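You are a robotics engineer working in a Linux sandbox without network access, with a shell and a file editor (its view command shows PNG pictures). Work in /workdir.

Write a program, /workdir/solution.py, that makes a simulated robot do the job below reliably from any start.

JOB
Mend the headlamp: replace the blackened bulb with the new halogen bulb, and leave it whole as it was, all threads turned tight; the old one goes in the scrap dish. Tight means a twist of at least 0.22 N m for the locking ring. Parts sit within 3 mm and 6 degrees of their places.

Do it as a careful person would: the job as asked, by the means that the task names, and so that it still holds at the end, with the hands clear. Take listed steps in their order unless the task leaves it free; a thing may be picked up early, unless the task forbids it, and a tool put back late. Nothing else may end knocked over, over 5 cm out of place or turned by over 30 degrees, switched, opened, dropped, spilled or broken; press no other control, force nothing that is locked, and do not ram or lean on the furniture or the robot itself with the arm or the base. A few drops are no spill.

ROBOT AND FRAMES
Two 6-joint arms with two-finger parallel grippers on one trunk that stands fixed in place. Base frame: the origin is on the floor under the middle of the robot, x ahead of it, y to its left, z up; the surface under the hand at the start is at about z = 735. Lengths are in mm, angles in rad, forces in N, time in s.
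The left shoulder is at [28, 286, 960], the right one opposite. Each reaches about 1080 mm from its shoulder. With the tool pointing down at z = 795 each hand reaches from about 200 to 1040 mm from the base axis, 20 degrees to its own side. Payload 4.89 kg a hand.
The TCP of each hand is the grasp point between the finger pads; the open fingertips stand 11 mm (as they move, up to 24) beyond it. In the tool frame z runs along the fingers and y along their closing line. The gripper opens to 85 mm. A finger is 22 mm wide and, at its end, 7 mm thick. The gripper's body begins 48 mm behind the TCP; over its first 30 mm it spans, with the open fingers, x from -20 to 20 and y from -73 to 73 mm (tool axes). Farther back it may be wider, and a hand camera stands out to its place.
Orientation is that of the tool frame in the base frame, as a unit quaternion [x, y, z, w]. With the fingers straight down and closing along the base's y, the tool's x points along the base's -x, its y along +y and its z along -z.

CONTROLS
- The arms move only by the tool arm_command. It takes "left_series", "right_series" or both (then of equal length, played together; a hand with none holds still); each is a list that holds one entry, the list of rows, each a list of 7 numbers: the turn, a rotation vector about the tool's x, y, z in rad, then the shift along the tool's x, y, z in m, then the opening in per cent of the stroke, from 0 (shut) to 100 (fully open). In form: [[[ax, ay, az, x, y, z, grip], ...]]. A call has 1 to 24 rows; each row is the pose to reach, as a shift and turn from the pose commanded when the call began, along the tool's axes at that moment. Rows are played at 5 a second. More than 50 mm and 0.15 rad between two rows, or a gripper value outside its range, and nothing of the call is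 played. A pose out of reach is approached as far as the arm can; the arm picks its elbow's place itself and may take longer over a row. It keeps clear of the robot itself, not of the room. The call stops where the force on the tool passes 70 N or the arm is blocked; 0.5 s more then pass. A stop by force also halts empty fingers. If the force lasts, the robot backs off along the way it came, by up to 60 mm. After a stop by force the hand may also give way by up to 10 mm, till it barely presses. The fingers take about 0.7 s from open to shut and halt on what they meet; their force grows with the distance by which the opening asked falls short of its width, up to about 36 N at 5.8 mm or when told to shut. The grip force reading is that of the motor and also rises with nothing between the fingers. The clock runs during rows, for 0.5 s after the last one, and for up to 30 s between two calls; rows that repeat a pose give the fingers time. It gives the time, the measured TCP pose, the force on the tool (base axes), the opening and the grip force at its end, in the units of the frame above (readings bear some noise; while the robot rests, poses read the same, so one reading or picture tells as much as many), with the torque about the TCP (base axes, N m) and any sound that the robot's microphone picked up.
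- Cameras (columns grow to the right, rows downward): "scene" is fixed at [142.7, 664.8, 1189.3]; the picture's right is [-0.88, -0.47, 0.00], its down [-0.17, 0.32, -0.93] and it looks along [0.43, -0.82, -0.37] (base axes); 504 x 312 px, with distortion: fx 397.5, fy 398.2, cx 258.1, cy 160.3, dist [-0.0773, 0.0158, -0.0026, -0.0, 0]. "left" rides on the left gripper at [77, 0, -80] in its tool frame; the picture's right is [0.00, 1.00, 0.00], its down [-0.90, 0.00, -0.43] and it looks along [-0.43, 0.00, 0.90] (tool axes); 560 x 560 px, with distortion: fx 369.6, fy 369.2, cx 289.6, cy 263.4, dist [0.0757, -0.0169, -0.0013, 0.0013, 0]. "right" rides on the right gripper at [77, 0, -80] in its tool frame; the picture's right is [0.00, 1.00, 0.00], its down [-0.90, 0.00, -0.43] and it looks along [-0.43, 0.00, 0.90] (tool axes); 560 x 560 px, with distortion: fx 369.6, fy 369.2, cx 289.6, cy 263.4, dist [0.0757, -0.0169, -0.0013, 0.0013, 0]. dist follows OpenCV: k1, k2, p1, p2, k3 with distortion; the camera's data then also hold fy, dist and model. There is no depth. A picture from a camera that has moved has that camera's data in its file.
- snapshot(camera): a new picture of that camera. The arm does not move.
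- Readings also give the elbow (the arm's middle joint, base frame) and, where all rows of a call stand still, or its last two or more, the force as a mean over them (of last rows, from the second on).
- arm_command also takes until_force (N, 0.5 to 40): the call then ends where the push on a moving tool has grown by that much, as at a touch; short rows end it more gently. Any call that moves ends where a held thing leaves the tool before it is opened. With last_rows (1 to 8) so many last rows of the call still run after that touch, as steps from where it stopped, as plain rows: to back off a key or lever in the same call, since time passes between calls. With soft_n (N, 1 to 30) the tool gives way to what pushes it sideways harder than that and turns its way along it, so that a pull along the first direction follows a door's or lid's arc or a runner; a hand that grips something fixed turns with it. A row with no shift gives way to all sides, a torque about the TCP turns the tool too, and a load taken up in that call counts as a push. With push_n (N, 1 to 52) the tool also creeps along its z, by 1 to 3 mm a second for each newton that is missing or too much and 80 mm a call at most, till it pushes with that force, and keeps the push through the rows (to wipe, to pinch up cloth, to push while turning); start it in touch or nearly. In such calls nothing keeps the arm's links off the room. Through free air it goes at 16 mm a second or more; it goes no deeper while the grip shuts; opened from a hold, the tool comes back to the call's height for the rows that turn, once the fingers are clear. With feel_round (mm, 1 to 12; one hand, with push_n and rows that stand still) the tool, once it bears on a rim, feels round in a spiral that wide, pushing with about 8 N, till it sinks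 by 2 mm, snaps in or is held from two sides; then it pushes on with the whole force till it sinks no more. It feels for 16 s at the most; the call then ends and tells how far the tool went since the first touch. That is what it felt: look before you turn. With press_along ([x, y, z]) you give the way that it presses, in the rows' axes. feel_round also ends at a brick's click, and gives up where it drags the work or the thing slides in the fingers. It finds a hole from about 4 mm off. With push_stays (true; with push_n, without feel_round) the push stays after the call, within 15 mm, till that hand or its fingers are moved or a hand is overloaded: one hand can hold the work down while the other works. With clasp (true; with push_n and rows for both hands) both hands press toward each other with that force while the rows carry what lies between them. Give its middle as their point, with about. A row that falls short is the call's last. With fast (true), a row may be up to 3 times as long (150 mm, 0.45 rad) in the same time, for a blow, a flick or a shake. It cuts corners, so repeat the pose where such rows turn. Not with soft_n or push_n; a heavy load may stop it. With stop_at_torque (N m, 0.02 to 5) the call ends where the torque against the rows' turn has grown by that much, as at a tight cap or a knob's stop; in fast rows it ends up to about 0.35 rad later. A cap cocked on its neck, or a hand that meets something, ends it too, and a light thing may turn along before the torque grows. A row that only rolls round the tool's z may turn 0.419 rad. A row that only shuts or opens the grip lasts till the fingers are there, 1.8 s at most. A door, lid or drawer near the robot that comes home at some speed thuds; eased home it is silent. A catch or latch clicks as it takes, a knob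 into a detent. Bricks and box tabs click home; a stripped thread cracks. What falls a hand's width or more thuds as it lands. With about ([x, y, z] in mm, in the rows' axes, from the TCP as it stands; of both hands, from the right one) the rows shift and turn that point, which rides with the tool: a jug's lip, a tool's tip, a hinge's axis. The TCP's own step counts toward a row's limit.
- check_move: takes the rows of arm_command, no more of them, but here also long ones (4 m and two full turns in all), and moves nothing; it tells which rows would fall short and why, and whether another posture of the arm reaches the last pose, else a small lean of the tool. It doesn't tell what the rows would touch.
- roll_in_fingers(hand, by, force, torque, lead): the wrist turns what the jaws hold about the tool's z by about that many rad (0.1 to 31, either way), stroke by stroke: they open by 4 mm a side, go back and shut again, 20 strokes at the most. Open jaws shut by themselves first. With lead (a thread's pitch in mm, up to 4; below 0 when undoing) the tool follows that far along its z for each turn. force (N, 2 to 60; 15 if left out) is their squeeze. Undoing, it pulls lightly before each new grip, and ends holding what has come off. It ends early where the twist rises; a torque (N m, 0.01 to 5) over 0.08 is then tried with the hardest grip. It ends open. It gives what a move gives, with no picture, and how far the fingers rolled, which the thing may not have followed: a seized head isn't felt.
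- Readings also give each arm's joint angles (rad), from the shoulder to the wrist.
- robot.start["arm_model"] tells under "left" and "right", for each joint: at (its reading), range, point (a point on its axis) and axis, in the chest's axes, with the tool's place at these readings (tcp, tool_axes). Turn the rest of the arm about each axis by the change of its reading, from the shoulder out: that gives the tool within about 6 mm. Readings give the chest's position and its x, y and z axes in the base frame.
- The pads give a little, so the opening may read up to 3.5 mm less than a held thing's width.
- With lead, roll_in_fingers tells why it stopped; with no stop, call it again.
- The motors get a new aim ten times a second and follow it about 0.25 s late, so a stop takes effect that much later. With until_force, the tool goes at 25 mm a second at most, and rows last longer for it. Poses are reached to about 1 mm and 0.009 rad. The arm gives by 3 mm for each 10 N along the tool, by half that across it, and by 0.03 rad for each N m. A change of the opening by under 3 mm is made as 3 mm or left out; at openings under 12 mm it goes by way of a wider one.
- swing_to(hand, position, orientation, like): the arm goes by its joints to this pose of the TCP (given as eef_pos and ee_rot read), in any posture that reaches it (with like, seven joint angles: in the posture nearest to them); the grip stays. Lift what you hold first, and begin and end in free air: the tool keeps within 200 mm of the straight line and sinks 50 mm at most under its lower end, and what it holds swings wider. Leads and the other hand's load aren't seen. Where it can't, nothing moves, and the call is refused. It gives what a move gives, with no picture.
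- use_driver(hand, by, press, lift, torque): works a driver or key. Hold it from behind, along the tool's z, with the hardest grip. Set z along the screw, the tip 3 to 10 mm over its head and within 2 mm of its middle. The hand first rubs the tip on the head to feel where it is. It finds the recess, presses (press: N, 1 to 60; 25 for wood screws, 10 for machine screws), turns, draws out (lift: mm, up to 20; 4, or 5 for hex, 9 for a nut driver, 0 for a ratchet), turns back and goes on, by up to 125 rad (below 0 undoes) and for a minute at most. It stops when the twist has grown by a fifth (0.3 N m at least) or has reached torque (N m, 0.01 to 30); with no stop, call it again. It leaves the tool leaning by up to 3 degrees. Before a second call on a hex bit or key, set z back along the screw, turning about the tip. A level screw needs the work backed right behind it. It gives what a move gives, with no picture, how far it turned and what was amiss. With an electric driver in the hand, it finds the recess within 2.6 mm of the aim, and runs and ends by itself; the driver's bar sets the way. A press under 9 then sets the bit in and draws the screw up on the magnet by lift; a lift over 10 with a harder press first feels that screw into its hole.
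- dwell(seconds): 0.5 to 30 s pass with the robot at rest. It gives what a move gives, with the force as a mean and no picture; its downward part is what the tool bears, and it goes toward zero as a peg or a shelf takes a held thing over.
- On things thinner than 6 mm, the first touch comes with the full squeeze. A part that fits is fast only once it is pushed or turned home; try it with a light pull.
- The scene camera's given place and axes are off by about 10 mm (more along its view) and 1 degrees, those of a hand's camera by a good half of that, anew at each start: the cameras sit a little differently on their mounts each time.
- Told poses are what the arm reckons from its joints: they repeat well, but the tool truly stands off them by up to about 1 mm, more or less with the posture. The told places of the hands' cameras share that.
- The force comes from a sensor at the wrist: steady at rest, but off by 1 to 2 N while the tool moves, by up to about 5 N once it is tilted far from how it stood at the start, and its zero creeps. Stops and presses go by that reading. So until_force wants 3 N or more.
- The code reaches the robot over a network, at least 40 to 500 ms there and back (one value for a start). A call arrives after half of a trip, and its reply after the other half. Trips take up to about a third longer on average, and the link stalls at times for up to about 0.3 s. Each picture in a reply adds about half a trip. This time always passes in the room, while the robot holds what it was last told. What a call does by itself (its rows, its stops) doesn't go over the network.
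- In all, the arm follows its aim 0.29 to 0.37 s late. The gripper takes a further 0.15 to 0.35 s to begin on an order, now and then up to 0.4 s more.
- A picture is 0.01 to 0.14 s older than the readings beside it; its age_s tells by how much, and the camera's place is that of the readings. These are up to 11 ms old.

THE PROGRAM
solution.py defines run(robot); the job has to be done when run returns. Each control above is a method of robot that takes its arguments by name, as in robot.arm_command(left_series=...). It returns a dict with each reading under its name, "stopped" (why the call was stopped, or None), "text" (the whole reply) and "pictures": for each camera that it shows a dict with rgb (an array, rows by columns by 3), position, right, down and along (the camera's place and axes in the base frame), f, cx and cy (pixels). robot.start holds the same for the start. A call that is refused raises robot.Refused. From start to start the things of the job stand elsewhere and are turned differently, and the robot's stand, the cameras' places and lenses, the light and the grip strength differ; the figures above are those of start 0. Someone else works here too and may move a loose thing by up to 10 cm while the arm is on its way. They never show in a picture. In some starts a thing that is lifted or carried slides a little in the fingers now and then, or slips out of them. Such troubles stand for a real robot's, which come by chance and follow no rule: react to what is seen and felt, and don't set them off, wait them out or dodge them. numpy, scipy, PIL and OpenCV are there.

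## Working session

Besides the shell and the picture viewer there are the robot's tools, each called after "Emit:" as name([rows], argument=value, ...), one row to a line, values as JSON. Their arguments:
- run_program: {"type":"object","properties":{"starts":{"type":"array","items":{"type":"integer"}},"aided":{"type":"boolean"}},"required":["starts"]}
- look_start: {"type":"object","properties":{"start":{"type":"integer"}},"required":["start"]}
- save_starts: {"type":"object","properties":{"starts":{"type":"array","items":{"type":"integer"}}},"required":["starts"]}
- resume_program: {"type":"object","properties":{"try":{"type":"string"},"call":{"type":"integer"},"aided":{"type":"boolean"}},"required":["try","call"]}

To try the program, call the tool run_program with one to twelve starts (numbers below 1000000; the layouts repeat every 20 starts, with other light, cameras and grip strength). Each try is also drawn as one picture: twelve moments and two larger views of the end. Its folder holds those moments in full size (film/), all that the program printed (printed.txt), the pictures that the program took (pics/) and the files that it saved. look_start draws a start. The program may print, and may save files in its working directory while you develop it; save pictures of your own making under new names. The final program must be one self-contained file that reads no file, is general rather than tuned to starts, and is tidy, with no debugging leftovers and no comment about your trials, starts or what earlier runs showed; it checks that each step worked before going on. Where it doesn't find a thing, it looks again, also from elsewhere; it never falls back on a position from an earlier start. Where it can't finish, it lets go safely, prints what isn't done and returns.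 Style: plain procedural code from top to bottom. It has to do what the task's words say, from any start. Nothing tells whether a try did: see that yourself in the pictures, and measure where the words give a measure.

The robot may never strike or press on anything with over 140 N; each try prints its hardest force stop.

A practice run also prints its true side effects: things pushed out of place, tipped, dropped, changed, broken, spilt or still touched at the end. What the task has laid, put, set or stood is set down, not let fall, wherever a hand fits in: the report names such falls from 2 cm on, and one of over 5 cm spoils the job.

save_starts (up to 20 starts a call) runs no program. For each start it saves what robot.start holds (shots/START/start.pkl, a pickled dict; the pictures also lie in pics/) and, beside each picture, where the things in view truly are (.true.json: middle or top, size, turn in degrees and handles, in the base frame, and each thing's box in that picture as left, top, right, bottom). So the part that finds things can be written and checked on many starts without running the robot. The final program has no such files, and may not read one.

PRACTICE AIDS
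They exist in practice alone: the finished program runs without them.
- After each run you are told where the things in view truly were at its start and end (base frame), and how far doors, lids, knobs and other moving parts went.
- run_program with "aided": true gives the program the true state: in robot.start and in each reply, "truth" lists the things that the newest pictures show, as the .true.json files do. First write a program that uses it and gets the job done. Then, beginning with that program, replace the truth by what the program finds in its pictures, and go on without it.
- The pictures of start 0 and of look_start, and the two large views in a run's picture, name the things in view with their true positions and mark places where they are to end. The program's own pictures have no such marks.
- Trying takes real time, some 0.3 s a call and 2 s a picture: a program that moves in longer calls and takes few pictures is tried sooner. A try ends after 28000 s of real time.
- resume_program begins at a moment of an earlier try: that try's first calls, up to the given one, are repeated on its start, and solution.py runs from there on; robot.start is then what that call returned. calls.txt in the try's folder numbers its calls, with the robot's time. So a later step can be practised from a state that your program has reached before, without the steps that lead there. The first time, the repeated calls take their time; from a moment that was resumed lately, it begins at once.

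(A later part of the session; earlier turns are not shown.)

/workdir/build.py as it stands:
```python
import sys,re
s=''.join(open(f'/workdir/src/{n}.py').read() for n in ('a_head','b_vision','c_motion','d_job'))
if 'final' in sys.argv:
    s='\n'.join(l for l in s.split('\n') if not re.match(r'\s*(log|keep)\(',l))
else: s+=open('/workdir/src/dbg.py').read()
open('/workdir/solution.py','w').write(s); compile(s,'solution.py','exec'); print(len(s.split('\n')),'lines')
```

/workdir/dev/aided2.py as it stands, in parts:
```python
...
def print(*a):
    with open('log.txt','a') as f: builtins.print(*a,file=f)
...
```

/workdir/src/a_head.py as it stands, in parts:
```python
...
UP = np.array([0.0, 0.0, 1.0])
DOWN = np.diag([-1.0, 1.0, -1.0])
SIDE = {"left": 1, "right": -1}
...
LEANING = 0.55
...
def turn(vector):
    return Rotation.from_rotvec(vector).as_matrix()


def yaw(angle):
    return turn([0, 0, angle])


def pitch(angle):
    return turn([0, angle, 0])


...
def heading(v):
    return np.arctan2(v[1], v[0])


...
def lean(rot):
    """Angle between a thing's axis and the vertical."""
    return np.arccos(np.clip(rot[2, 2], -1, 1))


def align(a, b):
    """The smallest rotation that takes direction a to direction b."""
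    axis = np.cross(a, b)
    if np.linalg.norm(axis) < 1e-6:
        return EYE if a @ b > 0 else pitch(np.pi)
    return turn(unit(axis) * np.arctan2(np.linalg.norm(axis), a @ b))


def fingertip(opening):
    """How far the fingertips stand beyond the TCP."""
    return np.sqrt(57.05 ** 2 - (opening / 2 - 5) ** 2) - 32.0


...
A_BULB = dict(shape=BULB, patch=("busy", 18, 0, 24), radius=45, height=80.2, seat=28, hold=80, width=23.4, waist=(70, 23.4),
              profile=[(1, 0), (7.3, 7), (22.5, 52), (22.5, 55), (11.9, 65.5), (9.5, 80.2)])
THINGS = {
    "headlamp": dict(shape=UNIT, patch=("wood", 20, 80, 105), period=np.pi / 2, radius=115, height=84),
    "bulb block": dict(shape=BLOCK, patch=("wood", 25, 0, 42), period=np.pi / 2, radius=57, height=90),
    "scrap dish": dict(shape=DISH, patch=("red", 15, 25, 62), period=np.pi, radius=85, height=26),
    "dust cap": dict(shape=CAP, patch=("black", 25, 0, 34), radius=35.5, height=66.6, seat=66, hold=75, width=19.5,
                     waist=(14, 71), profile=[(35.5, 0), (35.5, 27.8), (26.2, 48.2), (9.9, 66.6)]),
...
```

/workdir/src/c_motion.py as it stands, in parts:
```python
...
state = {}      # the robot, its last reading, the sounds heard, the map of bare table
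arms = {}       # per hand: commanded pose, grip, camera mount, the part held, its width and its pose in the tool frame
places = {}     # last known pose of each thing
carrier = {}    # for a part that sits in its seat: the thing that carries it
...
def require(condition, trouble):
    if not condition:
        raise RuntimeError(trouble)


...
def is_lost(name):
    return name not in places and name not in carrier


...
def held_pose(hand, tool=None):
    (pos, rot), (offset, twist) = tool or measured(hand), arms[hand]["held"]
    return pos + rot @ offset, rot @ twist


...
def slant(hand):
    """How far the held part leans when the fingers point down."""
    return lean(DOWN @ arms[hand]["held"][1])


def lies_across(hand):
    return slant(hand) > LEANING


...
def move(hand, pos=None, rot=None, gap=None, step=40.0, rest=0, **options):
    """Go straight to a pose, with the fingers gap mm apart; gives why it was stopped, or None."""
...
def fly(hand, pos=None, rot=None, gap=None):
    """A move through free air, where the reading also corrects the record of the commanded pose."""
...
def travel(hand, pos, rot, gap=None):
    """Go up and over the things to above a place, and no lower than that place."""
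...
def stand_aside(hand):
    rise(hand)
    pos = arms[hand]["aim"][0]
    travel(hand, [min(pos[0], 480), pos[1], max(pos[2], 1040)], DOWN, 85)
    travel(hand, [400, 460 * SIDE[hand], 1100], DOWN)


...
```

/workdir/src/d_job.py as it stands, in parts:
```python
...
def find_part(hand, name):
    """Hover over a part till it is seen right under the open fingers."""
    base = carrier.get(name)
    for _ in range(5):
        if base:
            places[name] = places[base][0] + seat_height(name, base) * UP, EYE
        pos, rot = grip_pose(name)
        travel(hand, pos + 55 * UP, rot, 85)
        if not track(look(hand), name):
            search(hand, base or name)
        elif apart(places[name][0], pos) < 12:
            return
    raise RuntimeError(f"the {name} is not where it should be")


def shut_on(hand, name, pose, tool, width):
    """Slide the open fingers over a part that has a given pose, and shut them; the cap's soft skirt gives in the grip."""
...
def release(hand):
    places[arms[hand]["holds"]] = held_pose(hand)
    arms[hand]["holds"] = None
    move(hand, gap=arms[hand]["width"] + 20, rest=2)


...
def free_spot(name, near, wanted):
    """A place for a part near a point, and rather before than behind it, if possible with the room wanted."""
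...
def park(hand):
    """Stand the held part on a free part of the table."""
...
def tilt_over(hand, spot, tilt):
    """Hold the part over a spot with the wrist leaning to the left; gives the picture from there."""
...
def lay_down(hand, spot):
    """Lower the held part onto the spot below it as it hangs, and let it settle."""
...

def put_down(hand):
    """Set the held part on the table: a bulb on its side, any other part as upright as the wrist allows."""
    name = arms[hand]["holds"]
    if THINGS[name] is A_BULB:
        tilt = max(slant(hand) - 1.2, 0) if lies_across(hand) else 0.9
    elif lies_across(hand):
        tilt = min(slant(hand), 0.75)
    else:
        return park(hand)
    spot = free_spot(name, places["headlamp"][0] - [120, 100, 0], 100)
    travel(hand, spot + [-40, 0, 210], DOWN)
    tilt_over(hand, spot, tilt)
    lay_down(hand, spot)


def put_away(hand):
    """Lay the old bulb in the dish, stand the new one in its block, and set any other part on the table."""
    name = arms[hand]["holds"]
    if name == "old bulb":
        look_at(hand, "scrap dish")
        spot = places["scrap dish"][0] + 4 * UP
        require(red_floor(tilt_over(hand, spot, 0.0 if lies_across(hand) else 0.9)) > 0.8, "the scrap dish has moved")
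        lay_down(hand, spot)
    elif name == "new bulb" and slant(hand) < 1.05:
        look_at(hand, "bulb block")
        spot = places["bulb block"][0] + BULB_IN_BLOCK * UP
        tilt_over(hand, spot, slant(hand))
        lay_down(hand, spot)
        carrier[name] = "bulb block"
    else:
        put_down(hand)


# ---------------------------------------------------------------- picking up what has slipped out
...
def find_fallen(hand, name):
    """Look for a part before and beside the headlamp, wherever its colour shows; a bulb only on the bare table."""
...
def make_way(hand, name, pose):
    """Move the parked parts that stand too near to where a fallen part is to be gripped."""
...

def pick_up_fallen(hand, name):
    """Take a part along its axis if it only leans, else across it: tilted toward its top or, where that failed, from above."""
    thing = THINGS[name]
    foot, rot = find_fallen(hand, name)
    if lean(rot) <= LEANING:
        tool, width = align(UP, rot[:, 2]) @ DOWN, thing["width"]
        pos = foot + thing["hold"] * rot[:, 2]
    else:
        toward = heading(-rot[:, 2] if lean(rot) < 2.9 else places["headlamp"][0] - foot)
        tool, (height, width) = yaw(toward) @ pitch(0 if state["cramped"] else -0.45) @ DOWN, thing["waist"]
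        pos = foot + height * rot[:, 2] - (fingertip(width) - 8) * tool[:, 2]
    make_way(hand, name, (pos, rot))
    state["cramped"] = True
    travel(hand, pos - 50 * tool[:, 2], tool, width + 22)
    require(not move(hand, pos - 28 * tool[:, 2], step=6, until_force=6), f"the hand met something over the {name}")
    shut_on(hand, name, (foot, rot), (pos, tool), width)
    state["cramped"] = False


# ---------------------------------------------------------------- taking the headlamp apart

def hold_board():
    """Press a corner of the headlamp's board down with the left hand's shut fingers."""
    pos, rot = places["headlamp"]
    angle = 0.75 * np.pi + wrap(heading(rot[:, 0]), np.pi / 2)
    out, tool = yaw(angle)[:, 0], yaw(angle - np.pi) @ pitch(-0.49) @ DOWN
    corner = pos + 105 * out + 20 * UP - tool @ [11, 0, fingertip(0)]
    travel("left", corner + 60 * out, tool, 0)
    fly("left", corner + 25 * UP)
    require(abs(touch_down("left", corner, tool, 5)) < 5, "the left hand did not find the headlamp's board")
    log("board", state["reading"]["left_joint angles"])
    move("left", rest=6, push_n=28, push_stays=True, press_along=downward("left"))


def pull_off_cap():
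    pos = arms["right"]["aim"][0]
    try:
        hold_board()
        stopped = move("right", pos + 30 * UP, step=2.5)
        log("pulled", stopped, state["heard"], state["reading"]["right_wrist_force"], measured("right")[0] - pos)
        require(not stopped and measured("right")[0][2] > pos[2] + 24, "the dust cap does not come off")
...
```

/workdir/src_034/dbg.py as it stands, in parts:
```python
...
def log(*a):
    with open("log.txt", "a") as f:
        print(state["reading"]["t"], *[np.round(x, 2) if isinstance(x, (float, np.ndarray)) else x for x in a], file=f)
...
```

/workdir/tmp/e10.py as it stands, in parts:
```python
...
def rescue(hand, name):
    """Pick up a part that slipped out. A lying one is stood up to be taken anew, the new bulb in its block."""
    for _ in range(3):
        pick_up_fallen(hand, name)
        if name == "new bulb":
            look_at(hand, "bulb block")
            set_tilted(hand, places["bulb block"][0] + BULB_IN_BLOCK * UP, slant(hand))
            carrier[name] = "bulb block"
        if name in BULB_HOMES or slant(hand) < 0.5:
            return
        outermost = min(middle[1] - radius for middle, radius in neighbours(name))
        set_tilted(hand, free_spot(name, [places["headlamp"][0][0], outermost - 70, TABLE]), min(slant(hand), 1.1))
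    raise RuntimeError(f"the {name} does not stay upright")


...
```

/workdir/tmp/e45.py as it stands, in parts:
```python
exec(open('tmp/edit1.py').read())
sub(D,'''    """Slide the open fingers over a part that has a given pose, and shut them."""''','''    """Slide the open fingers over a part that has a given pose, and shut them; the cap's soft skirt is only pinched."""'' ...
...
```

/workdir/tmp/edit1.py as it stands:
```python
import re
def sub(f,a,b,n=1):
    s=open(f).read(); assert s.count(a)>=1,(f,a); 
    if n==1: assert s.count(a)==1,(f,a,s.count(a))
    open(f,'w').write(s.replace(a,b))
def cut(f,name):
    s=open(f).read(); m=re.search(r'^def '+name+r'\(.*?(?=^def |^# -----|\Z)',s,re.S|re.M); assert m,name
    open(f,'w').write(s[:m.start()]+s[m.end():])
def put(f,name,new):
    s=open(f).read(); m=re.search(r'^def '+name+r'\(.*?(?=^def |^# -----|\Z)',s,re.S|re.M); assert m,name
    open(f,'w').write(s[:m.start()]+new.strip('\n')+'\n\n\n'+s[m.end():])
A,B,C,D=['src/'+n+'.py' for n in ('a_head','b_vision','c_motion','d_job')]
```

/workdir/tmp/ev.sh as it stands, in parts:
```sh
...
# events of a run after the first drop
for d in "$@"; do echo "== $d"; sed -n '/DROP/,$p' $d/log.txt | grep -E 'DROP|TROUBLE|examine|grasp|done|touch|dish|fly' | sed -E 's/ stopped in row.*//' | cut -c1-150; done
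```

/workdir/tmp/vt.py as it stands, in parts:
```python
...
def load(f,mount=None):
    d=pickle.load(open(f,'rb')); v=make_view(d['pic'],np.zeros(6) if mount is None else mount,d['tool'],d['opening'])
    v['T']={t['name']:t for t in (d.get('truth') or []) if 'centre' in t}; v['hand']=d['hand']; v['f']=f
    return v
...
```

```bash
cd /workdir && d=$(ls -d runs/* | tail -1); echo $d; grep -vE ' v[0-9]+ |track' $d/log.txt | sed -E 's/ stopped in row.*//' | cut -c1-170
```

```text
runs/043_start4
770.1 examine dust cap 0.74 [ 312. -184.  760.] [ 318.36 -166.53  780.65] 113.88 2.01
780.1 fly right 59.37 [ 308.77 -193.43  807.59] [ 306.6 -198.5  866.7] [-0.056, -0.417, 0.0, 2.777, 2.501, 1.141, -1.25]
781.3 fly right 59.37 [ 308.77 -193.43  807.59] [ 306.6 -198.5  866.7] [-0.056, -0.417, 0.0, 2.777, 2.501, 1.141, -1.25]
781.3 TROUBLE press on the dust cap the right hand did not get where it was sent
806.8 examine dust cap 0.67 [ 312. -184.  760.] [ 318.37 -166.53  780.32] 113.78 1.69
823.7 grasp dust cap 32.4 [0.15 0.1  0.11] [-0.1, 0.2, 3.9]
841.9 touch dust cap [-0.49 -0.33  0.24] [2.4, 0.6, 0.2]
870.2 examine dust cap 0.72 [ 392. -192.  790.] [ 399.84 -178.24  788.26] 130.19 2.28
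884.2 TROUBLE press on the dust cap the fingers met something on the way to the dust cap
910.0 examine dust cap 0.3 [ 392. -192.  790.] [ 401.51 -183.04  788.28] 138.46 -3.1
916.9 examine dust cap 0.68 [ 420. -212.  745.] [ 399.69 -178.09  788.05] 130.22 1.96
931.0 TROUBLE press on the dust cap the fingers met something on the way to the dust cap
957.0 examine dust cap 0.45 [ 392. -192.  790.] [ 400.84 -180.72  787.48] 135.14 -1.66
963.9 examine dust cap 0.7 [ 420. -212.  745.] [ 399.8  -178.22  787.86] 130.22 1.86
977.9 TROUBLE press on the dust cap the fingers met something on the way to the dust cap
1004.0 examine dust cap 0.72 [ 392. -192.  790.] [ 400.25 -178.42  788.05] 130.74 1.9
1018.1 TROUBLE press on the dust cap the fingers met something on the way to the dust cap
```

```bash
cd /workdir && cat > tmp/e47.py <<'EOF'
exec(open('tmp/edit1.py').read())
sub(D,'tilt = min(slant(hand), 0.75)','tilt = min(slant(hand), 0.9)')
sub(D,'''    state["cramped"] = True
''','''    state["cramped"] = not state["cramped"]
''')
sub(D,'[120, 100, 0], 100)','[120, 100, 0], 120)')
EOF
python3 tmp/e47.py && python3 tmp/resume.py runs/036_start6 287.4 2 "locking ring" && grep -E '^10[0-9] ' runs/036_start6/calls.txt | head -3
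```

```text
1251 lines
['headlamp', 'scrap dish', 'bulb block', 'dust cap'] {'pressure collar': 'headlamp', 'old bulb': 'headlamp', 'new bulb': 'bulb block'} 98 287.4 s arm_command

100 291.0 s arm_command
101 296.6 s arm_command
102 297.0 s snapshot
```

Emit:
resume_program(try="036_start6", call=100)

```text
start 6: the program ran to its end; ended at 1805 s after 648 calls; force stops 0; side effects: none; picture: runs/044_start6/film.png
truly, at the start (base frame, mm): 
truly, at the end (base frame, mm): 
Trying to unscrew the locking ring: the locking ring does not stay upright.
Trying to unscrew the locking ring: the fingers missed the locking ring.
Trying to unscrew the locking ring: the locking ring does not stay upright.
Trying to unscrew the locking ring: the locking ring does not stay upright.
Trying to unscrew the locking ring: the locking ring does not stay upright.
Not done: unscrew the locking ring.
```

```bash
cd /workdir && d=$(ls -d runs/* | tail -1); echo $d; grep -vE ' v[0-9]+ |track headlamp' $d/log.txt | sed -E 's/ stopped in row.*//' | cut -c1-170
```

```text
runs/044_start6
296.6 track locking ring 0.47 [514.04 -85.11 806.98] -0.0
314.2 examine locking ring 0.69 [428.  76. 760.] [430.03  75.99 767.77] 179.1 -0.17
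331.3 grasp locking ring 61.2 [0.59 0.12 0.  ] [-0.1, -0.6, 0.5]
350.6 touch locking ring [-0.11  0.13  0.38] [-0.2, -0.3, 1.2]
361.3 track locking ring 0.49 [513.78 -85.26 807.01] -0.0
380.7 examine locking ring 0.71 [ 420. -400.  745.] [ 418.72 -395.73  767.01] 179.3 -0.86
397.4 grasp locking ring 61.2 [-0.21  0.32 -0.33] [0.0, -0.4, 0.6]
416.3 touch locking ring [ 0.15  0.05 -0.03] [0.0, -0.4, 0.9]
427.5 track locking ring 0.51 [513.78 -85.19 806.99] 0.0
446.6 examine locking ring 0.72 [ 412. -400.  760.] [ 414.17 -401.09  767.23] 179.18 -0.68
463.1 grasp locking ring 60.8 [ 0.15  0.34 -0.16] [-0.1, -0.3, 0.7]
482.0 touch locking ring [-0.43 -0.08 -0.06] [-0.4, -0.7, 0.7]
492.9 track locking ring 0.47 [513.94 -85.3  806.98] 0.0
512.3 examine locking ring 0.74 [ 420. -388.  760.] [ 421.31 -387.53  766.58] 178.7 -1.52
529.1 grasp locking ring 60.4 [-0.68  0.43  0.1 ] [-0.2, -0.1, 0.8]
548.3 touch locking ring [ 0.02 -0.26 -0.52] [-0.4, -0.7, 1.2]
558.9 track locking ring 0.49 [513.82 -85.23 807.  ] -0.0
577.5 examine locking ring 0.72 [ 416. -388.  745.] [ 416.54 -385.29  766.85] 178.86 -1.18
594.9 grasp locking ring 60.8 [-0.02  0.27 -0.18] [-0.5, -0.5, 1.1]
613.8 touch locking ring [ 0.1   0.38 -0.02] [-0.1, -0.3, 1.6]
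620.5 TROUBLE unscrew the locking ring the locking ring does not stay upright
628.0 track locking ring 0.48 [514.04 -85.24 807.01] -0.0
647.6 examine locking ring 0.72 [ 412. -400.  760.] [ 413.74 -399.89  767.51] 179.11 -0.44
664.1 grasp locking ring 61.2 [ 0.69 -0.06 -0.43] [0.1, -0.3, 1.0]
683.0 touch locking ring [0.04 0.14 0.46] [-0.2, -0.7, 1.4]
693.5 track locking ring 0.48 [513.94 -85.21 806.99] 0.0
712.5 examine locking ring 0.69 [ 436. -392.  745.] [ 435.3  -391.01  766.8 ] 179.41 -1.03
729.1 grasp locking ring 60.0 [ 0.11 -0.12 -0.22] [-0.3, -0.1, 0.7]
748.0 touch locking ring [ 0.2  -0.91 -0.44] [-0.5, -0.9, 1.7]
758.7 track locking ring 0.47 [513.8  -85.25 806.98] -0.0
777.7 examine locking ring 0.71 [ 432. -384.  760.] [ 435.48 -383.89  766.87] 179.26 -1.02
794.7 grasp locking ring 0.0 [-0.06 -0.08  0.01] [-0.3, -0.5, 1.0]
794.7 TROUBLE unscrew the locking ring the fingers missed the locking ring
803.7 track locking ring 0.48 [513.78 -85.08 807.  ] -0.0
824.0 examine locking ring 0.67 [ 488. -456.  745.] [ 487.24 -451.94  766.53] 179.2 -1.38
841.2 grasp locking ring 61.2 [-0.05 -0.18  0.06] [-0.3, -0.8, 0.7]
860.2 touch locking ring [-0.46  0.12 -0.21] [-0.1, -0.5, 1.9]
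870.9 track locking ring 0.48 [513.81 -85.12 806.99] -0.0
890.2 examine locking ring 0.74 [ 424. -380.  745.] [ 424.44 -376.65  767.2 ] 179.37 -0.64
907.0 grasp locking ring 60.0 [-0.52 -0.16 -0.62] [0.2, -0.4, 1.1]
926.0 touch locking ring [ 0.08 -0.38 -0.53] [-0.4, -0.7, 1.6]
936.7 track locking ring 0.48 [513.92 -85.25 806.99] 0.0
955.8 examine locking ring 0.67 [ 416. -408.  745.] [ 416.38 -403.83  766.77] 178.89 -1.25
972.8 grasp locking ring 60.8 [-0.58 -0.06 -0.39] [0.1, -0.6, 1.3]
991.7 touch locking ring [ 0.06 -0.22  0.14] [-0.4, -0.7, 1.3]
1002.5 track locking ring 0.5 [513.75 -85.09 806.99] 0.0
1021.9 examine locking ring 0.72 [ 416. -404.  745.] [ 416.07 -399.58  767.18] 179.03 -0.79
1038.9 grasp locking ring 60.8 [ 0.31 -0.26 -0.01] [-0.2, -0.5, 1.1]
1057.7 touch locking ring [ 0.05 -0.39 -0.06] [-0.3, -0.8, 1.4]
1068.4 track locking ring 0.47 [513.98 -85.02 806.96] -0.0
1087.6 examine locking ring 0.73 [ 436. -396.  745.] [ 435.81 -391.95  767.2 ] 179.46 -0.61
1104.0 grasp locking ring 60.8 [-0.58  0.19 -0.12] [0.2, -0.3, 1.0]
1123.0 touch locking ring [-0.31  0.06  0.23] [0.1, -1.1, 1.0]
1129.5 TROUBLE unscrew the locking ring the locking ring does not stay upright
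1136.9 track locking ring 0.5 [513.79 -85.24 806.99] -0.0
1156.2 examine locking ring 0.72 [ 436. -392.  745.] [ 436.22 -390.82  766.76] 178.99 -1.23
1173.4 grasp locking ring 60.8 [-0.27 -0.42  0.12] [0.1, -0.6, 0.6]
1192.2 touch locking ring [ 0.04 -0.03  0.27] [-0.2, -0.9, 1.3]
1203.0 track locking ring 0.49 [513.92 -85.21 806.99] -0.0
1222.2 examine locking ring 0.74 [ 412. -388.  760.] [ 414.42 -389.32  767.09] 178.82 -0.97
1238.8 grasp locking ring 60.8 [ 0.02  0.01 -0.01] [0.6, -1.1, 1.0]
1257.6 touch locking ring [ 0.22 -0.28  0.04] [0.0, -1.2, 0.9]
1268.2 track locking ring 0.49 [513.85 -85.18 806.99] 0.0
1287.4 examine locking ring 0.68 [ 436. -396.  745.] [ 434.5  -393.65  767.64] 177.88 -0.77
1304.2 grasp locking ring 60.8 [-0.34 -0.02  0.13] [-0.1, -0.8, 1.0]
1323.0 touch locking ring [ 0.3  -0.39  0.39] [-0.7, -1.2, 1.3]
1333.8 track locking ring 0.49 [514.04 -85.17 807.  ] -0.0
1353.1 examine locking ring 0.74 [ 436. -396.  745.] [ 435.79 -392.22  767.09] 179.58 -0.67
1369.6 grasp locking ring 60.8 [-0.17  0.2  -0.11] [0.0, -1.0, 1.1]
1388.3 touch locking ring [ 0.33 -0.04 -0.29] [-0.5, -1.6, 1.6]
1398.9 track locking ring 0.48 [514.03 -85.24 807.  ] -0.0
1418.0 examine locking ring 0.73 [ 440. -388.  745.] [ 439.39 -386.31  767.13] 179.0 -0.86
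1435.1 grasp locking ring 60.4 [-0.36  0.29 -0.45] [-0.2, -1.2, 1.1]
1453.9 touch locking ring [0.63 0.11 0.2 ] [-0.4, -1.2, 1.3]
1460.5 TROUBLE unscrew the locking ring the locking ring does not stay upright
1467.9 track locking ring 0.49 [513.99 -85.04 807.  ] -0.0
1486.8 examine locking ring 0.71 [ 416. -388.  760.] [ 416.49 -388.14  767.01] 179.43 -0.81
1503.4 grasp locking ring 61.2 [ 0.49 -0.18 -0.33] [-0.1, -0.8, 1.2]
1522.5 touch locking ring [ 0.39 -0.38  0.26] [-0.7, -1.1, 0.7]
1533.2 track locking ring 0.49 [513.75 -85.22 807.01] -0.0
1552.4 examine locking ring 0.71 [ 412. -404.  745.] [ 411.44 -401.68  766.95] 178.9 -1.08
1569.1 grasp locking ring 60.8 [-0.12  0.04  0.43] [-0.3, -0.8, 1.0]
1588.1 touch locking ring [ 0.23 -0.16 -0.54] [-0.7, -0.9, 1.6]
1598.7 track locking ring 0.46 [513.81 -85.22 806.99] -0.0
1618.2 examine locking ring 0.74 [ 424. -384.  745.] [ 423.32 -382.27  767.19] 178.57 -0.96
1635.4 grasp locking ring 60.8 [-0.42  0.46 -0.11] [-0.2, -1.2, 1.0]
1654.4 touch locking ring [-0.   -0.29  0.31] [-0.3, -1.5, 1.3]
1665.1 track locking ring 0.49 [513.89 -85.24 806.97] -0.0
1684.5 examine locking ring 0.74 [ 432. -396.  760.] [ 434.53 -395.95  767.43] 179.24 -0.46
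1701.4 grasp locking ring 61.2 [ 0.25 -0.01  0.05] [-0.2, -1.1, 1.2]
1720.1 touch locking ring [-0.25 -0.38  0.16] [-0.3, -0.9, 1.2]
1730.9 track locking ring 0.49 [513.82 -85.28 807.  ] -0.0
1749.7 examine locking ring 0.74 [ 424. -380.  760.] [ 425.17 -379.71  767.33] 179.58 -0.43
1766.2 grasp locking ring 60.8 [-0.15  0.64 -0.46] [-0.1, -0.8, 1.1]
1785.2 touch locking ring [-0.44 -0.41  0.03] [-0.4, -1.6, 1.8]
1791.9 TROUBLE unscrew the locking ring the locking ring does not stay upright
```

```bash
cd /workdir && cp -r src src_044 && cat > tmp/e48.py <<'EOF'
exec(open('tmp/edit1.py').read())
put(D,'pick_up_fallen','''
def pick_up_fallen(hand, name):
    """Take a part along its axis if it only leans, else across it from above; the new bulb half way between, given room."""
    thing = THINGS[name]
    foot, rot = find_fallen(hand, name)
    if lean(rot) <= LEANING:
        tool, width = align(UP, rot[:, 2]) @ DOWN, thing["width"]
        pos = foot + thing["hold"] * rot[:, 2]
    else:
        height, width = thing["waist"]
        tool = yaw(heading(rot[:, 2]) if lean(rot) < 3 else 0) @ DOWN
        if thing is A_BULB:
            tool = yaw(heading(-rot[:, 2])) @ pitch(-0.45 if name == "new bulb" and not state["cramped"] else 0) @ DOWN
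        pos = foot + height * rot[:, 2] - (fingertip(width) - 8) * tool[:, 2]
    make_way(hand, name, (pos, rot))
    state["cramped"] = not state["cramped"]
    travel(hand, pos - 50 * tool[:, 2], tool, width + 22)
    require(not move(hand, pos - 28 * tool[:, 2], step=6, until_force=6), f"the hand met something over the {name}")
    shut_on(hand, name, (foot, rot), (pos, tool), width)
    state["cramped"] = False


def turn_over():
    """Pass a part that lies across the right hand to the left one, which takes it by its top and stands it up."""
    name = arms["right"]["holds"]
    thing, level = THINGS[name], yaw(2.0) @ DOWN
    travel("right", [540, -20, 1080], DOWN)
    fly("right", rot=level)
    fly("right", rot=yaw(2.0) @ pitch(-slant("right") / 2) @ DOWN)
    foot, rot = held_pose("right")
    pos, tool = foot + thing["hold"] * rot[:, 2], align(UP, rot[:, 2]) @ yaw(2.0 - np.pi / 2) @ DOWN
    try:
        fly("left", pos - 150 * tool[:, 2], tool)
        shut_on("left", name, (foot, rot), (pos, tool), thing["width"])
        release("right")
    finally:
        for hand in ("right", "left"):
            log("over", hand, state["reading"][hand + "_joint angles"], state["reading"][hand + "_wrist_force"])
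            fly(hand, arms[hand]["aim"][0] - 120 * arms[hand]["aim"][1][:, 2])
            stand_aside(hand)
    park("left")
    stand_aside("left")
''')
put(D,'put_down','''
def put_down(hand):
    """Set the held part on the table: a bulb on its side, any other part as it hangs."""
    name = arms[hand]["holds"]
    if THINGS[name] is A_BULB or lies_across(hand):
        spot = free_spot(name, places["headlamp"][0] - [120, 100, 0], 120)
        travel(hand, spot + [-40, 0, 210], DOWN)
        tilt_over(hand, spot, 0.0 if lies_across(hand) else 0.9)
        lay_down(hand, spot)
    else:
        park(hand)
''')
sub(D,'''        tilt_over(hand, spot, slant(hand))
        lay_down(hand, spot)
        carrier[name] = "bulb block"
    else:
''','''        tilt_over(hand, spot, slant(hand))
        lay_down(hand, spot)
        carrier[name] = "bulb block"
    elif name != "new bulb" and hand == "right" and lies_across(hand):
        turn_over()
    else:
''')
sub(D,'''    for _ in range(5):
        fallen = is_lost(name)''','''    for _ in range(3):
        fallen = is_lost(name)''')
EOF
python3 tmp/e48.py && python3 tmp/resume.py runs/036_start6 287.4 2 "locking ring"
```

```text
1274 lines
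['headlamp', 'scrap dish', 'bulb block', 'dust cap'] {'pressure collar': 'headlamp', 'old bulb': 'headlamp', 'new bulb': 'bulb block'} 98 287.4 s arm_command
```

Emit:
resume_program(try="036_start6", call=100)

```text
start 6: the program ran to its end; ended at 510 s after 89 calls; force stops 0; side effects: none; picture: runs/045_start6/film.png
truly, at the start (base frame, mm): 
truly, at the end (base frame, mm): 
Trying to unscrew the locking ring: the left hand did not get where it was sent.
Trying to unscrew the locking ring: the left hand did not get where it was sent.
Trying to unscrew the locking ring: the left hand did not get where it was sent.
Trying to unscrew the locking ring: the left hand did not get where it was sent.
Trying to unscrew the locking ring: the left hand did not get where it was sent.
Not done: unscrew the locking ring.
```

```bash
cd /workdir && d=$(ls -d runs/* | tail -1); echo $d; grep -vE ' v[0-9]+ |track headlamp' $d/log.txt | sed -E 's/ stopped in row.*//' | cut -c1-170 | head -40
```

```text
runs/045_start6
296.6 track locking ring 0.47 [514.04 -85.13 806.98] 0.0
314.3 examine locking ring 0.71 [428.  76. 760.] [430.01  75.79 767.7 ] 179.02 -0.28
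329.9 grasp locking ring 60.8 [ 0.54 -0.22 -0.01] [-0.3, -0.1, 0.3]
346.0 fly left 23.42 [ 455.64  156.13 1075.69] [ 451.   179.  1077.7] [-0.403, -0.229, 0.0, 2.649, 2.63, 0.096, 0.171]
347.6 fly left 20.39 [ 455.64  156.13 1075.69] [ 451.7  176.1 1077. ] [-0.391, -0.15, 0.0, 2.662, 2.855, 0.089, 0.311]
347.6 over right [0.079, 0.539, 0.0, 1.393, 0.443, 0.354, -3.056] [-1.4, 0.4, 1.7]
357.2 over left [-0.391, -0.141, 0.0, 2.662, 2.883, 0.087, 0.328] [0.2, 0.4, -0.2]
358.8 fly left 117.25 [ 402.69  285.17 1087.06] [ 450.7  178.6 1077.9] [-0.403, -0.215, 0.0, 2.655, 2.662, 0.084, 0.185]
360.2 fly left 113.26 [ 402.69  285.17 1087.06] [ 448.8  182.1 1078.2] [-0.417, -0.288, 0.0, 2.639, 2.412, 0.082, 0.026]
360.2 TROUBLE unscrew the locking ring the left hand did not get where it was sent
374.7 fly left 26.07 [ 457.91  155.9  1074.87] [ 449.   180.2 1078. ] [-0.412, -0.251, 0.0, 2.651, 2.532, 0.075, 0.096]
376.1 fly left 23.58 [ 457.91  155.9  1074.87] [ 449.6  177.7 1078.3] [-0.401, -0.188, 0.0, 2.663, 2.731, 0.07, 0.216]
376.1 over right [0.079, 0.538, 0.0, 1.395, 0.447, 0.351, -3.058] [-1.3, 0.8, 1.5]
385.6 over left [-0.4, -0.161, 0.0, 2.669, 2.819, 0.07, 0.272] [-0.2, 0.2, -0.3]
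386.9 fly left 118.14 [ 400.72  287.   1086.29] [ 448.6  179.3 1078.2] [-0.41, -0.211, 0.0, 2.665, 2.67, 0.065, 0.176]
388.3 fly left 116.37 [ 400.72  287.   1086.29] [ 448.3  181.1 1078.3] [-0.417, -0.265, 0.0, 2.653, 2.482, 0.065, 0.056]
388.3 TROUBLE unscrew the locking ring the left hand did not get where it was sent
402.9 fly left 25.36 [ 457.8   156.82 1074.6 ] [ 448.7  180.3 1077.6] [-0.412, -0.215, 0.0, 2.669, 2.665, 0.066, 0.171]
404.2 fly left 23.51 [ 457.8   156.82 1074.6 ] [ 449.4  178.5 1078.1] [-0.405, -0.175, 0.0, 2.67, 2.779, 0.066, 0.241]
404.2 over right [0.079, 0.536, 0.0, 1.4, 0.452, 0.347, -3.053] [-1.5, 0.5, 1.9]
413.7 over left [-0.405, -0.15, 0.0, 2.676, 2.861, 0.066, 0.293] [0.0, 0.1, -0.3]
415.3 fly left 118.35 [ 400.2   287.69 1085.68] [ 449.2  180.2 1078.5] [-0.412, -0.246, 0.0, 2.653, 2.541, 0.07, 0.098]
416.6 fly left 116.44 [ 400.2   287.69 1085.68] [ 448.5  182.  1078.3] [-0.419, -0.297, 0.0, 2.634, 2.342, 0.07, -0.033]
416.6 TROUBLE unscrew the locking ring the left hand did not get where it was sent
431.1 fly left 27.03 [ 458.74  156.06 1073.53] [ 449.1  180.9 1078.1] [-0.414, -0.272, 0.0, 2.641, 2.416, 0.063, 0.005]
432.5 fly left 24.88 [ 458.74  156.06 1073.53] [ 449.7  178.7 1078.5] [-0.405, -0.169, 0.0, 2.67, 2.782, 0.061, 0.246]
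432.5 over right [0.077, 0.541, 0.0, 1.395, 0.449, 0.349, -3.056] [-2.0, 0.7, 2.1]
442.0 fly right 4.25 [ 400. -460. 1100.] [ 399.8 -460.6 1095.8] [-0.529, -0.426, 0.0, 2.018, 1.581, 1.56, -0.529]
443.3 over left [-0.405, -0.171, 0.0, 2.669, 2.77, 0.059, 0.237] [0.3, 0.3, -0.3]
444.7 fly left 118.05 [ 400.52  287.93 1085.56] [ 448.6  180.4 1077.8] [-0.414, -0.22, 0.0, 2.665, 2.616, 0.056, 0.138]
446.1 fly left 115.81 [ 400.52  287.93 1085.56] [ 448.   182.6 1077.6] [-0.422, -0.283, 0.0, 2.648, 2.395, 0.056, -0.005]
446.1 TROUBLE unscrew the locking ring the left hand did not get where it was sent
460.4 fly left 27.7 [ 456.14  155.63 1074.49] [ 447.8  181.8 1078.1] [-0.421, -0.291, 0.0, 2.642, 2.356, 0.058, -0.03]
461.7 fly left 26.92 [ 456.14  155.63 1074.49] [ 448.4  181.2 1077.8] [-0.417, -0.274, 0.0, 2.646, 2.388, 0.049, -0.021]
461.7 over right [0.079, 0.541, 0.0, 1.395, 0.443, 0.353, -3.06] [-1.4, 0.7, 1.7]
471.1 fly right 4.1 [ 400. -460. 1100.] [ 400.  -460.2 1095.9] [-0.529, -0.429, 0.0, 2.021, 1.588, 1.559, -0.531]
472.5 over left [-0.417, -0.258, 0.0, 2.653, 2.457, 0.049, 0.026] [-0.1, 0.4, 0.2]
473.7 fly left 120.04 [ 399.7   290.72 1083.6 ] [ 448.5  181.2 1077.8] [-0.417, -0.258, 0.0, 2.653, 2.457, 0.049, 0.026]
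475.1 fly left 117.93 [ 399.7   290.72 1083.6 ] [ 447.3  183.  1077.4] [-0.426, -0.307, 0.0, 2.637, 2.265, 0.047, -0.101]
475.1 TROUBLE unscrew the locking ring the left hand did not get where it was sent
```

```bash
cd /workdir && cat > tmp/e49.py <<'EOF'
exec(open('tmp/edit1.py').read())
put(D,'turn_over','''
def turn_over():
    """Pass a part that lies across the right hand to the left one, which takes it by its top and stands it up."""
    name, facing = arms["right"]["holds"], yaw(0.7)
    travel("right", [600, 0, 1180], facing @ DOWN)
    fly("right", rot=facing @ pitch(-slant("right") / 2) @ DOWN)
    foot, rot = held_pose("right")
    pos, tool = foot + THINGS[name]["hold"] * rot[:, 2], align(UP, rot[:, 2]) @ facing @ yaw(-np.pi / 2) @ DOWN
    try:
        fly("left", pos - 150 * tool[:, 2], tool)
        shut_on("left", name, (foot, rot), (pos, tool), THINGS[name]["width"])
        release("right")
    finally:
        for hand in ("right", "left"):
            log("over", hand, state["reading"][hand + "_joint angles"], state["reading"][hand + "_wrist_force"])
            move(hand, arms[hand]["aim"][0] - 80 * arms[hand]["aim"][1][:, 2])
            stand_aside(hand)
    park("left")
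    stand_aside("left")
''')
EOF
python3 tmp/e49.py && python3 tmp/resume.py runs/036_start6 287.4 2 "locking ring"
```

```text
1272 lines
['headlamp', 'scrap dish', 'bulb block', 'dust cap'] {'pressure collar': 'headlamp', 'old bulb': 'headlamp', 'new bulb': 'bulb block'} 98 287.4 s arm_command
```

Emit:
resume_program(try="036_start6", call=100)

```text
start 6: the program ran to its end; ended at 519 s after 92 calls; force stops 0; side effects: none; picture: runs/046_start6/film.png
truly, at the start (base frame, mm): 
truly, at the end (base frame, mm): 
Trying to unscrew the locking ring: the left hand did not get where it was sent.
Trying to unscrew the locking ring: the left hand did not get where it was sent.
Trying to unscrew the locking ring: the left hand did not get where it was sent.
Trying to unscrew the locking ring: the left hand did not get where it was sent.
Trying to unscrew the locking ring: the left hand did not get where it was sent.
Not done: unscrew the locking ring.
```

```bash
cd /workdir && d=$(ls -d runs/* | tail -1); echo $d; grep -vE ' v[0-9]+ |track headlamp' $d/log.txt | sed -E 's/ stopped in row.*//' | cut -c1-170 | head -24
```

```text
runs/046_start6
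296.6 track locking ring 0.47 [514.04 -85.13 806.98] 0.0
314.4 examine locking ring 0.7 [428.  76. 760.] [430.26  76.07 767.63] 179.4 -0.2
330.0 grasp locking ring 60.8 [0.39 0.16 0.36] [0.1, 0.0, 2.8]
342.1 fly left 94.99 [ 748.    128.06 1180.79] [ 679.6  192.  1164.8] [-0.099, 1.079, 0.0, 0.054, -0.056, 0.88, -1.218]
343.4 fly left 94.3 [ 748.    128.06 1180.79] [ 679.9  191.3 1164.8] [-0.098, 1.087, 0.0, 0.035, -0.065, 0.878, -1.216]
343.4 over right [0.332, 0.351, 0.0, 2.011, 3.929, 1.199, -0.003] [1.4, 1.0, 2.0]
352.1 over left [-0.098, 1.094, 0.0, 0.021, -0.073, 0.878, -1.216] [-1.1, 2.5, -0.9]
356.8 fly left 78.74 [ 480.    247.81 1187.9 ] [ 428.6  192.9 1164.6] [0.237, -0.19, 0.0, 1.686, 1.499, 1.569, 0.239]
361.0 TROUBLE unscrew the locking ring the left hand did not get where it was sent
373.7 fly left 94.49 [ 747.8   127.46 1178.98] [ 679.3  190.5 1162.8] [-0.096, 1.087, 0.0, 0.044, -0.063, 0.881, -1.213]
375.0 fly left 93.65 [ 747.8   127.46 1178.98] [ 680.1  189.9 1162. ] [-0.096, 1.1, 0.0, 0.021, -0.073, 0.878, -1.213]
375.0 over right [0.33, 0.349, 0.0, 2.011, 3.927, 1.197, -0.005] [1.5, 1.0, 2.3]
383.6 over left [-0.096, 1.1, 0.0, 0.021, -0.073, 0.878, -1.213] [-1.4, 2.8, -2.3]
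388.4 fly left 78.85 [ 480.    246.2  1184.78] [ 428.6  191.  1161.8] [0.239, -0.188, 0.0, 1.691, 1.506, 1.566, 0.243]
392.7 TROUBLE unscrew the locking ring the left hand did not get where it was sent
405.7 fly left 97.43 [ 749.13  126.7  1180.31] [ 679.4  192.7 1163.8] [-0.098, 1.091, 0.0, 0.028, -0.063, 0.885, -1.203]
406.9 fly left 96.44 [ 749.13  126.7  1180.31] [ 679.2  191.  1163.7] [-0.096, 1.093, 0.0, 0.024, -0.065, 0.885, -1.203]
406.9 over right [0.333, 0.349, 0.0, 2.011, 3.925, 1.206, -0.002] [1.4, 1.2, 2.2]
415.6 over left [-0.096, 1.094, 0.0, 0.021, -0.066, 0.885, -1.203] [-1.4, 2.4, -1.5]
420.3 fly left 78.52 [ 480.    246.99 1187.14] [ 428.9  192.3 1163.4] [0.237, -0.19, 0.0, 1.689, 1.504, 1.569, 0.243]
424.5 TROUBLE unscrew the locking ring the left hand did not get where it was sent
436.9 fly left 95.55 [ 749.77  126.49 1178.72] [ 680.7  190.4 1162.1] [-0.096, 1.086, 0.0, 0.045, -0.056, 0.88, -1.21]
438.2 fly left 94.9 [ 749.77  126.49 1178.72] [ 680.2  188.9 1162.2] [-0.094, 1.091, 0.0, 0.037, -0.061, 0.878, -1.21]
438.2 over right [0.332, 0.349, 0.0, 2.011, 3.924, 1.203, -0.007] [1.0, 1.1, 2.4]
```

```bash
cd /workdir && cat > tmp/ik.py <<'EOF'
import pickle,glob,itertools
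exec(open('src/a_head.py').read())
st=pickle.load(open(sorted(glob.glob('shots/*/start.pkl'))[0],'rb')); M=st['arm_model']
def getm(h):
    m=M[h]; J=m['joints'] if 'joints' in m else [v for k,v in m.items() if isinstance(v,dict)]
    return J,np.array(m['tcp'],float),np.array(m['tool_axes'],float).T
print({k:(type(v).__name__) for k,v in M['left'].items()})
MM={h:getm(h) for h in SIDE}
print([(j['at'],j['range']) for j in MM['left'][0]])
def fk(h,q):
    J,tcp,ax=MM[h]; R=np.eye(3); t=np.zeros(3); P=[];A=[]
    for j,a in zip(J,q):
        p=R@np.array(j['point'])+t; w=R@np.array(j['axis'],float); P.append(p);A.append(w)
        Q=turn(w*(a-j['at'])); R=Q@R; t=Q@(t-p)+p
    return R@tcp+t+[0,0,960],R@ax,np.array(P)+[0,0,960],np.array(A)
def ik(h,q,pos,rot):
    q=q.copy(); use=[i for i,j in enumerate(MM[h][0]) if abs(j['range'][1]-j['range'][0])>0.1]
    for _ in range(8):
        p,R,P,A=fk(h,q); e=np.r_[(pos-p)/300,Rotation.from_matrix(rot@R.T).as_rotvec()]
        if np.linalg.norm(e)<3e-3: return q
        Jm=np.vstack([np.cross(A,p-P).T/300,A.T])[:,use]
        q[use]+=np.clip(np.linalg.solve(Jm.T@Jm+1e-4*np.eye(len(use)),Jm.T@e),-.4,.4)
    return None
def path(h,q,poses):
    out=[]
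    for pos,rot in poses:
        p,R,_,_=fk(h,q); w=Rotation.from_matrix(R.T@rot).as_rotvec()
        for s in np.linspace(0,1,6)[1:]:
            q=ik(h,q,p+s*(pos-p),R@turn(s*w))
            if q is None: return None
            out.append(q)
    return np.array(out)
def margin(h,Q):
    if Q is None: return -1
    rg=np.array([j['range'] for j in MM[h][0]]); use=rg[:,1]-rg[:,0]>0.1
    return min(np.sin(Q[:,-2]).min(),Q[:,-4].min()-0.3,2.75-Q[:,-4].max(),(Q-rg[:,0])[:,use].min(),(rg[:,1]-Q)[:,use].min())
Q0={h:path(h,np.array([j['at'] for j in MM[h][0]]),[(np.array([400,460*SIDE[h],1100.]),DOWN)])[-1] for h in SIDE}
print(Q0)
res=[]
for x,y,z,hd,share in itertools.product((420,480,540),(-60,20,100),(1080,),(0.5,0.7,0.9,1.1),(0.5,)):
    ms=[]
    for s in (1.57,3.14):
        F=yaw(hd); m=np.array([x,y,z],float); r=F@pitch(-s*share)@DOWN
        a=F@pitch(s*(1-share))@UP; tool=align(UP,a)@F@yaw(-np.pi/2)@DOWN; pos=m+45*a
        ms+=[margin('right',path('right',Q0['right'],[(m,F@DOWN),(m,r),(m-80*r[:,2],r)])),margin('left',path('left',Q0['left'],[(pos+110*a,tool),(pos,tool)]))]
    res.append((round(min(ms),2),x,y,z,hd,np.round(ms,2)))
for r in sorted(res,key=lambda r:-r[0])[:6]: print(r)
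EOF
python3 tmp/ik.py
```

```text
{'at': 'list', 'range': 'list', 'point': 'list', 'axis': 'list', 'slides': 'list', 'tcp': 'list', 'tool_axes': 'list'}
[]Traceback (most recent call last):
  File "/workdir/tmp/ik.py", line 37, in <module>
    Q0={h:path(h,np.array([j['at'] for j in MM[h][0]]),[(np.array([400,460*SIDE[h],1100.]),DOWN)])[-1] for h in SIDE}
          ~~~~^^^^^^^^^^^^^^^^^^^^^^^^^^^^^^^^^^^^^^^^^^^^^^^^^^^^^^^^^^^^^^^^^^^^^^^^^^^^^^^^^^^^
  File "/workdir/tmp/ik.py", line 27, in path
    p,R,_,_=fk(h,q); w=Rotation.from_matrix(R.T@rot).as_rotvec()
            ~~^^^^^
  File "/workdir/tmp/ik.py", line 15, in fk
    return R@tcp+t+[0,0,960],R@ax,np.array(P)+[0,0,960],np.array(A)
                                  ~~~~~~~~~~~^~~~~~~~~~
ValueError: operands could not be broadcast together with shapes (0,) (3,) 
```

```bash
cd /workdir && sed -i "s/    m=M\[h\]; J=.*/    m=M[h]; J=[dict(at=a,range=r,point=p,axis=x) for a,r,p,x in zip(m['at'],m['range'],m['point'],m['axis'])]/" tmp/ik.py && time python3 tmp/ik.py
```

```text
{'at': 'list', 'range': 'list', 'point': 'list', 'axis': 'list', 'slides': 'list', 'tcp': 'list', 'tool_axes': 'list'}
[(0.23073, [-2.96706, 2.96706]), (0.06824, [-1.65806, 1.95477]), (0.00017, [0.0, 0.0]), (1.61408, [0.03491, 2.86234]), (1.68162, [-1.15192, 4.76475]), (1.57115, [-2.96706, 2.96706]), (0.23195, [-3.05433, 3.05433])]
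{'left': array([-5.19351897e-01, -4.29402935e-01,  1.70000000e-04,  2.01152444e+00,
        1.58202445e+00,  1.57077848e+00, -5.19230897e-01]), 'right': array([-0.51933861, -0.42950267,  0.        ,  2.01128126,  1.58178918,
        1.57087679, -0.51935697])}
(np.float64(0.52), 540, 100, 1080, 1.1, array([0.78, 0.77, 0.52, 0.55]))
(np.float64(0.49), 540, 100, 1080, 0.9, array([0.78, 0.65, 0.49, 0.53]))
(np.float64(0.47), 420, 100, 1080, 0.5, array([0.74, 0.71, 0.47, 0.57]))
(np.float64(0.44), 480, 100, 1080, 0.7, array([0.76, 0.67, 0.44, 0.54]))
(np.float64(0.44), 480, 100, 1080, 1.1, array([0.76, 0.77, 0.44, 0.56]))
(np.float64(0.44), 540, 20, 1080, 1.1, array([0.77, 0.74, 0.46, 0.44]))
real	0m3.094s
user	0m1.929s
sys	0m0.088s
```

```bash
cd /workdir && sed -i 's/name, facing = arms\["right"\]\["holds"\], yaw(0.7)/name, facing = arms["right"]["holds"], yaw(1.05)/; s/travel("right", \[600, 0, 1180\], facing/travel("right", [530, 60, 1080], facing/; s/fly("left", pos - 150 \* tool\[:, 2\], tool)/fly("left", pos - 110 * tool[:, 2], tool)/' src/d_job.py && python3 tmp/resume.py runs/036_start6 287.4 2 "locking ring"
```

```text
1272 lines
['headlamp', 'scrap dish', 'bulb block', 'dust cap'] {'pressure collar': 'headlamp', 'old bulb': 'headlamp', 'new bulb': 'bulb block'} 98 287.4 s arm_command
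```

Emit:
resume_program(try="036_start6", call=100)

```text
start 6: the program ran to its end; ended at 438 s after 72 calls; force stops 0; side effects: none; picture: runs/047_start6/film.png
truly, at the start (base frame, mm): 
truly, at the end (base frame, mm): 
Trying to unscrew the locking ring: the locking ring did not come to rest where it should.
Trying to unscrew the locking ring: the right hand did not get where it was sent.
Trying to unscrew the locking ring: the left hand did not get where it was sent.
Trying to unscrew the locking ring: the right hand did not get where it was sent.
Trying to unscrew the locking ring: the right hand did not get where it was sent.
Trying to take the hands away: the left hand did not get where it was sent.
Trying to take the hands away: the left hand did not get where it was sent.
Trying to take the hands away: the left hand did not get where it was sent.
Trying to take the hands away: the left hand did not get where it was sent.
Trying to take the hands away: the left hand did not get where it was sent.
Not done: unscrew the locking ring.
```

```bash
cd /workdir && d=$(ls -d runs/* | tail -1); echo $d; grep -vE ' v[0-9]+ |track headlamp' $d/log.txt | sed -E 's/ stopped in row.*//' | cut -c1-170 | head -24; python3 tmp/resume.py runs/039_start4 751.0 8 "dust cap" | tail -1 | cut -c1-50
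```

```text
runs/047_start6
296.6 track locking ring 0.48 [513.99 -85.09 806.99] 0.0
314.6 examine locking ring 0.74 [428.  76. 760.] [430.21  75.54 767.13] 178.2 -1.15
330.1 grasp locking ring 60.8 [ 0.04 -0.45 -0.34] [-0.7, -0.2, 0.1]
348.3 grasp locking ring 44.8 [-0.37  0.43 -0.01] [-1.2, 3.2, -1.2]
350.4 over right [0.347, 0.546, 0.0, 2.068, 4.161, 0.869, -0.019] [0.6, 1.0, 2.2]
359.4 over left [-0.044, 0.576, 0.0, 1.349, 0.358, 0.534, -1.597] [-1.1, 2.2, -1.2]
371.2 in hand locking ring 0.11 [-2.37 -0.17 18.21] [ 0.01 -0.26]
380.1 touch locking ring [ 0.04  0.71 -6.51] [0.0, 0.2, 0.8] None
380.1 TROUBLE unscrew the locking ring the locking ring did not come to rest where it should
387.8 track locking ring 0.51 [385.33  73.98 735.  ] 0.0
391.0 fly right 68.29 [ 400.  130. 1150.] [ 459.3   98.4 1162.2] [0.709, 0.367, 0.0, 1.082, 1.447, 1.574, 0.11]
392.2 fly right 68.49 [ 400.  130. 1150.] [ 459.5   98.3 1162.1] [0.709, 0.367, 0.0, 1.082, 1.447, 1.573, 0.108]
392.2 TROUBLE unscrew the locking ring the right hand did not get where it was sent
395.0 fly left 144.06 [451.46  84.19 903.41] [346.9 -14.9 903.3] [0.724, 0.204, 0.0, 1.995, 2.199, 1.564, 0.724]
396.2 fly left 144.06 [451.46  84.19 903.41] [346.9 -14.9 903.3] [0.724, 0.204, 0.0, 1.995, 2.199, 1.564, 0.724]
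396.2 TROUBLE unscrew the locking ring the left hand did not get where it was sent
400.2 track locking ring 0.51 [386.05  73.62 735.  ] 0.0
403.4 fly right 68.05 [ 400.  130. 1150.] [ 459.5   99.2 1161.9] [0.709, 0.363, 0.0, 1.089, 1.456, 1.571, 0.122]
404.6 fly right 68.29 [ 400.  130. 1150.] [ 459.8   99.2 1161.8] [0.709, 0.363, 0.0, 1.089, 1.456, 1.571, 0.119]
404.6 TROUBLE unscrew the locking ring the right hand did not get where it was sent
408.6 track locking ring 0.58 [386.88  73.23 735.  ] 0.0
411.6 fly right 190.66 [386.88  73.23 891.2 ] [ 472.3   66.  1061.5] [0.654, 0.325, 0.0, 1.396, 1.719, 1.569, -0.12]
412.8 fly right 190.84 [386.88  73.23 891.2 ] [ 472.5   65.9 1061.6] [0.654, 0.325, 0.0, 1.396, 1.719, 1.569, -0.122]
412.8 TROUBLE unscrew the locking ring the right hand did not get where it was sent
```

Emit:
resume_program(try="039_start4", call=307)

```text
start 4: the program ran to its end; ended at 946 s after 96 calls; force stops 0; side effects: none; picture: runs/048_start4/film.png
truly, at the start (base frame, mm): 
truly, at the end (base frame, mm): headlamp unit middle [415.0, 15.0, 777.0], turned -90.0 degrees; halogen bulb middle [415.0, 16.0, 803.0], turned -91.0 degrees; pressure collar middle [414.0, 15.0, 826.0], turned -85.0 degrees; locking ring middle [415.0, 15.0, 823.0], turned 72.0 degrees; rubber dust cap middle [446.0, -326.0, 765.0], turned -93.0 degrees; blackened bulb middle [519.0, 310.0, 755.0], turned 167.0 degrees; scrap dish top [514.0, 291.0, 739.0], turned -92.0 degrees; scrap dish middle [514.0, 291.0, 748.0], turned -92.0 degrees; headlamp leaflet middle [731.0, 3.0, 868.0], turned -88.0 degrees
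Trying to press on the dust cap: the dust cap did not come to rest where it should.
Trying to press on the dust cap: the dust cap is nowhere to be seen.
Trying to press on the dust cap: the dust cap did not come to rest where it should.
Trying to press on the dust cap: the right hand did not get where it was sent.
Trying to press on the dust cap: the right hand did not get where it was sent.
Trying to take the hands away: the left hand did not get where it was sent.
Trying to take the hands away: the left hand did not get where it was sent.
Trying to take the hands away: the left hand did not get where it was sent.
Trying to take the hands away: the left hand did not get where it was sent.
Trying to take the hands away: the left hand did not get where it was sent.
Not done: press on the dust cap.
```

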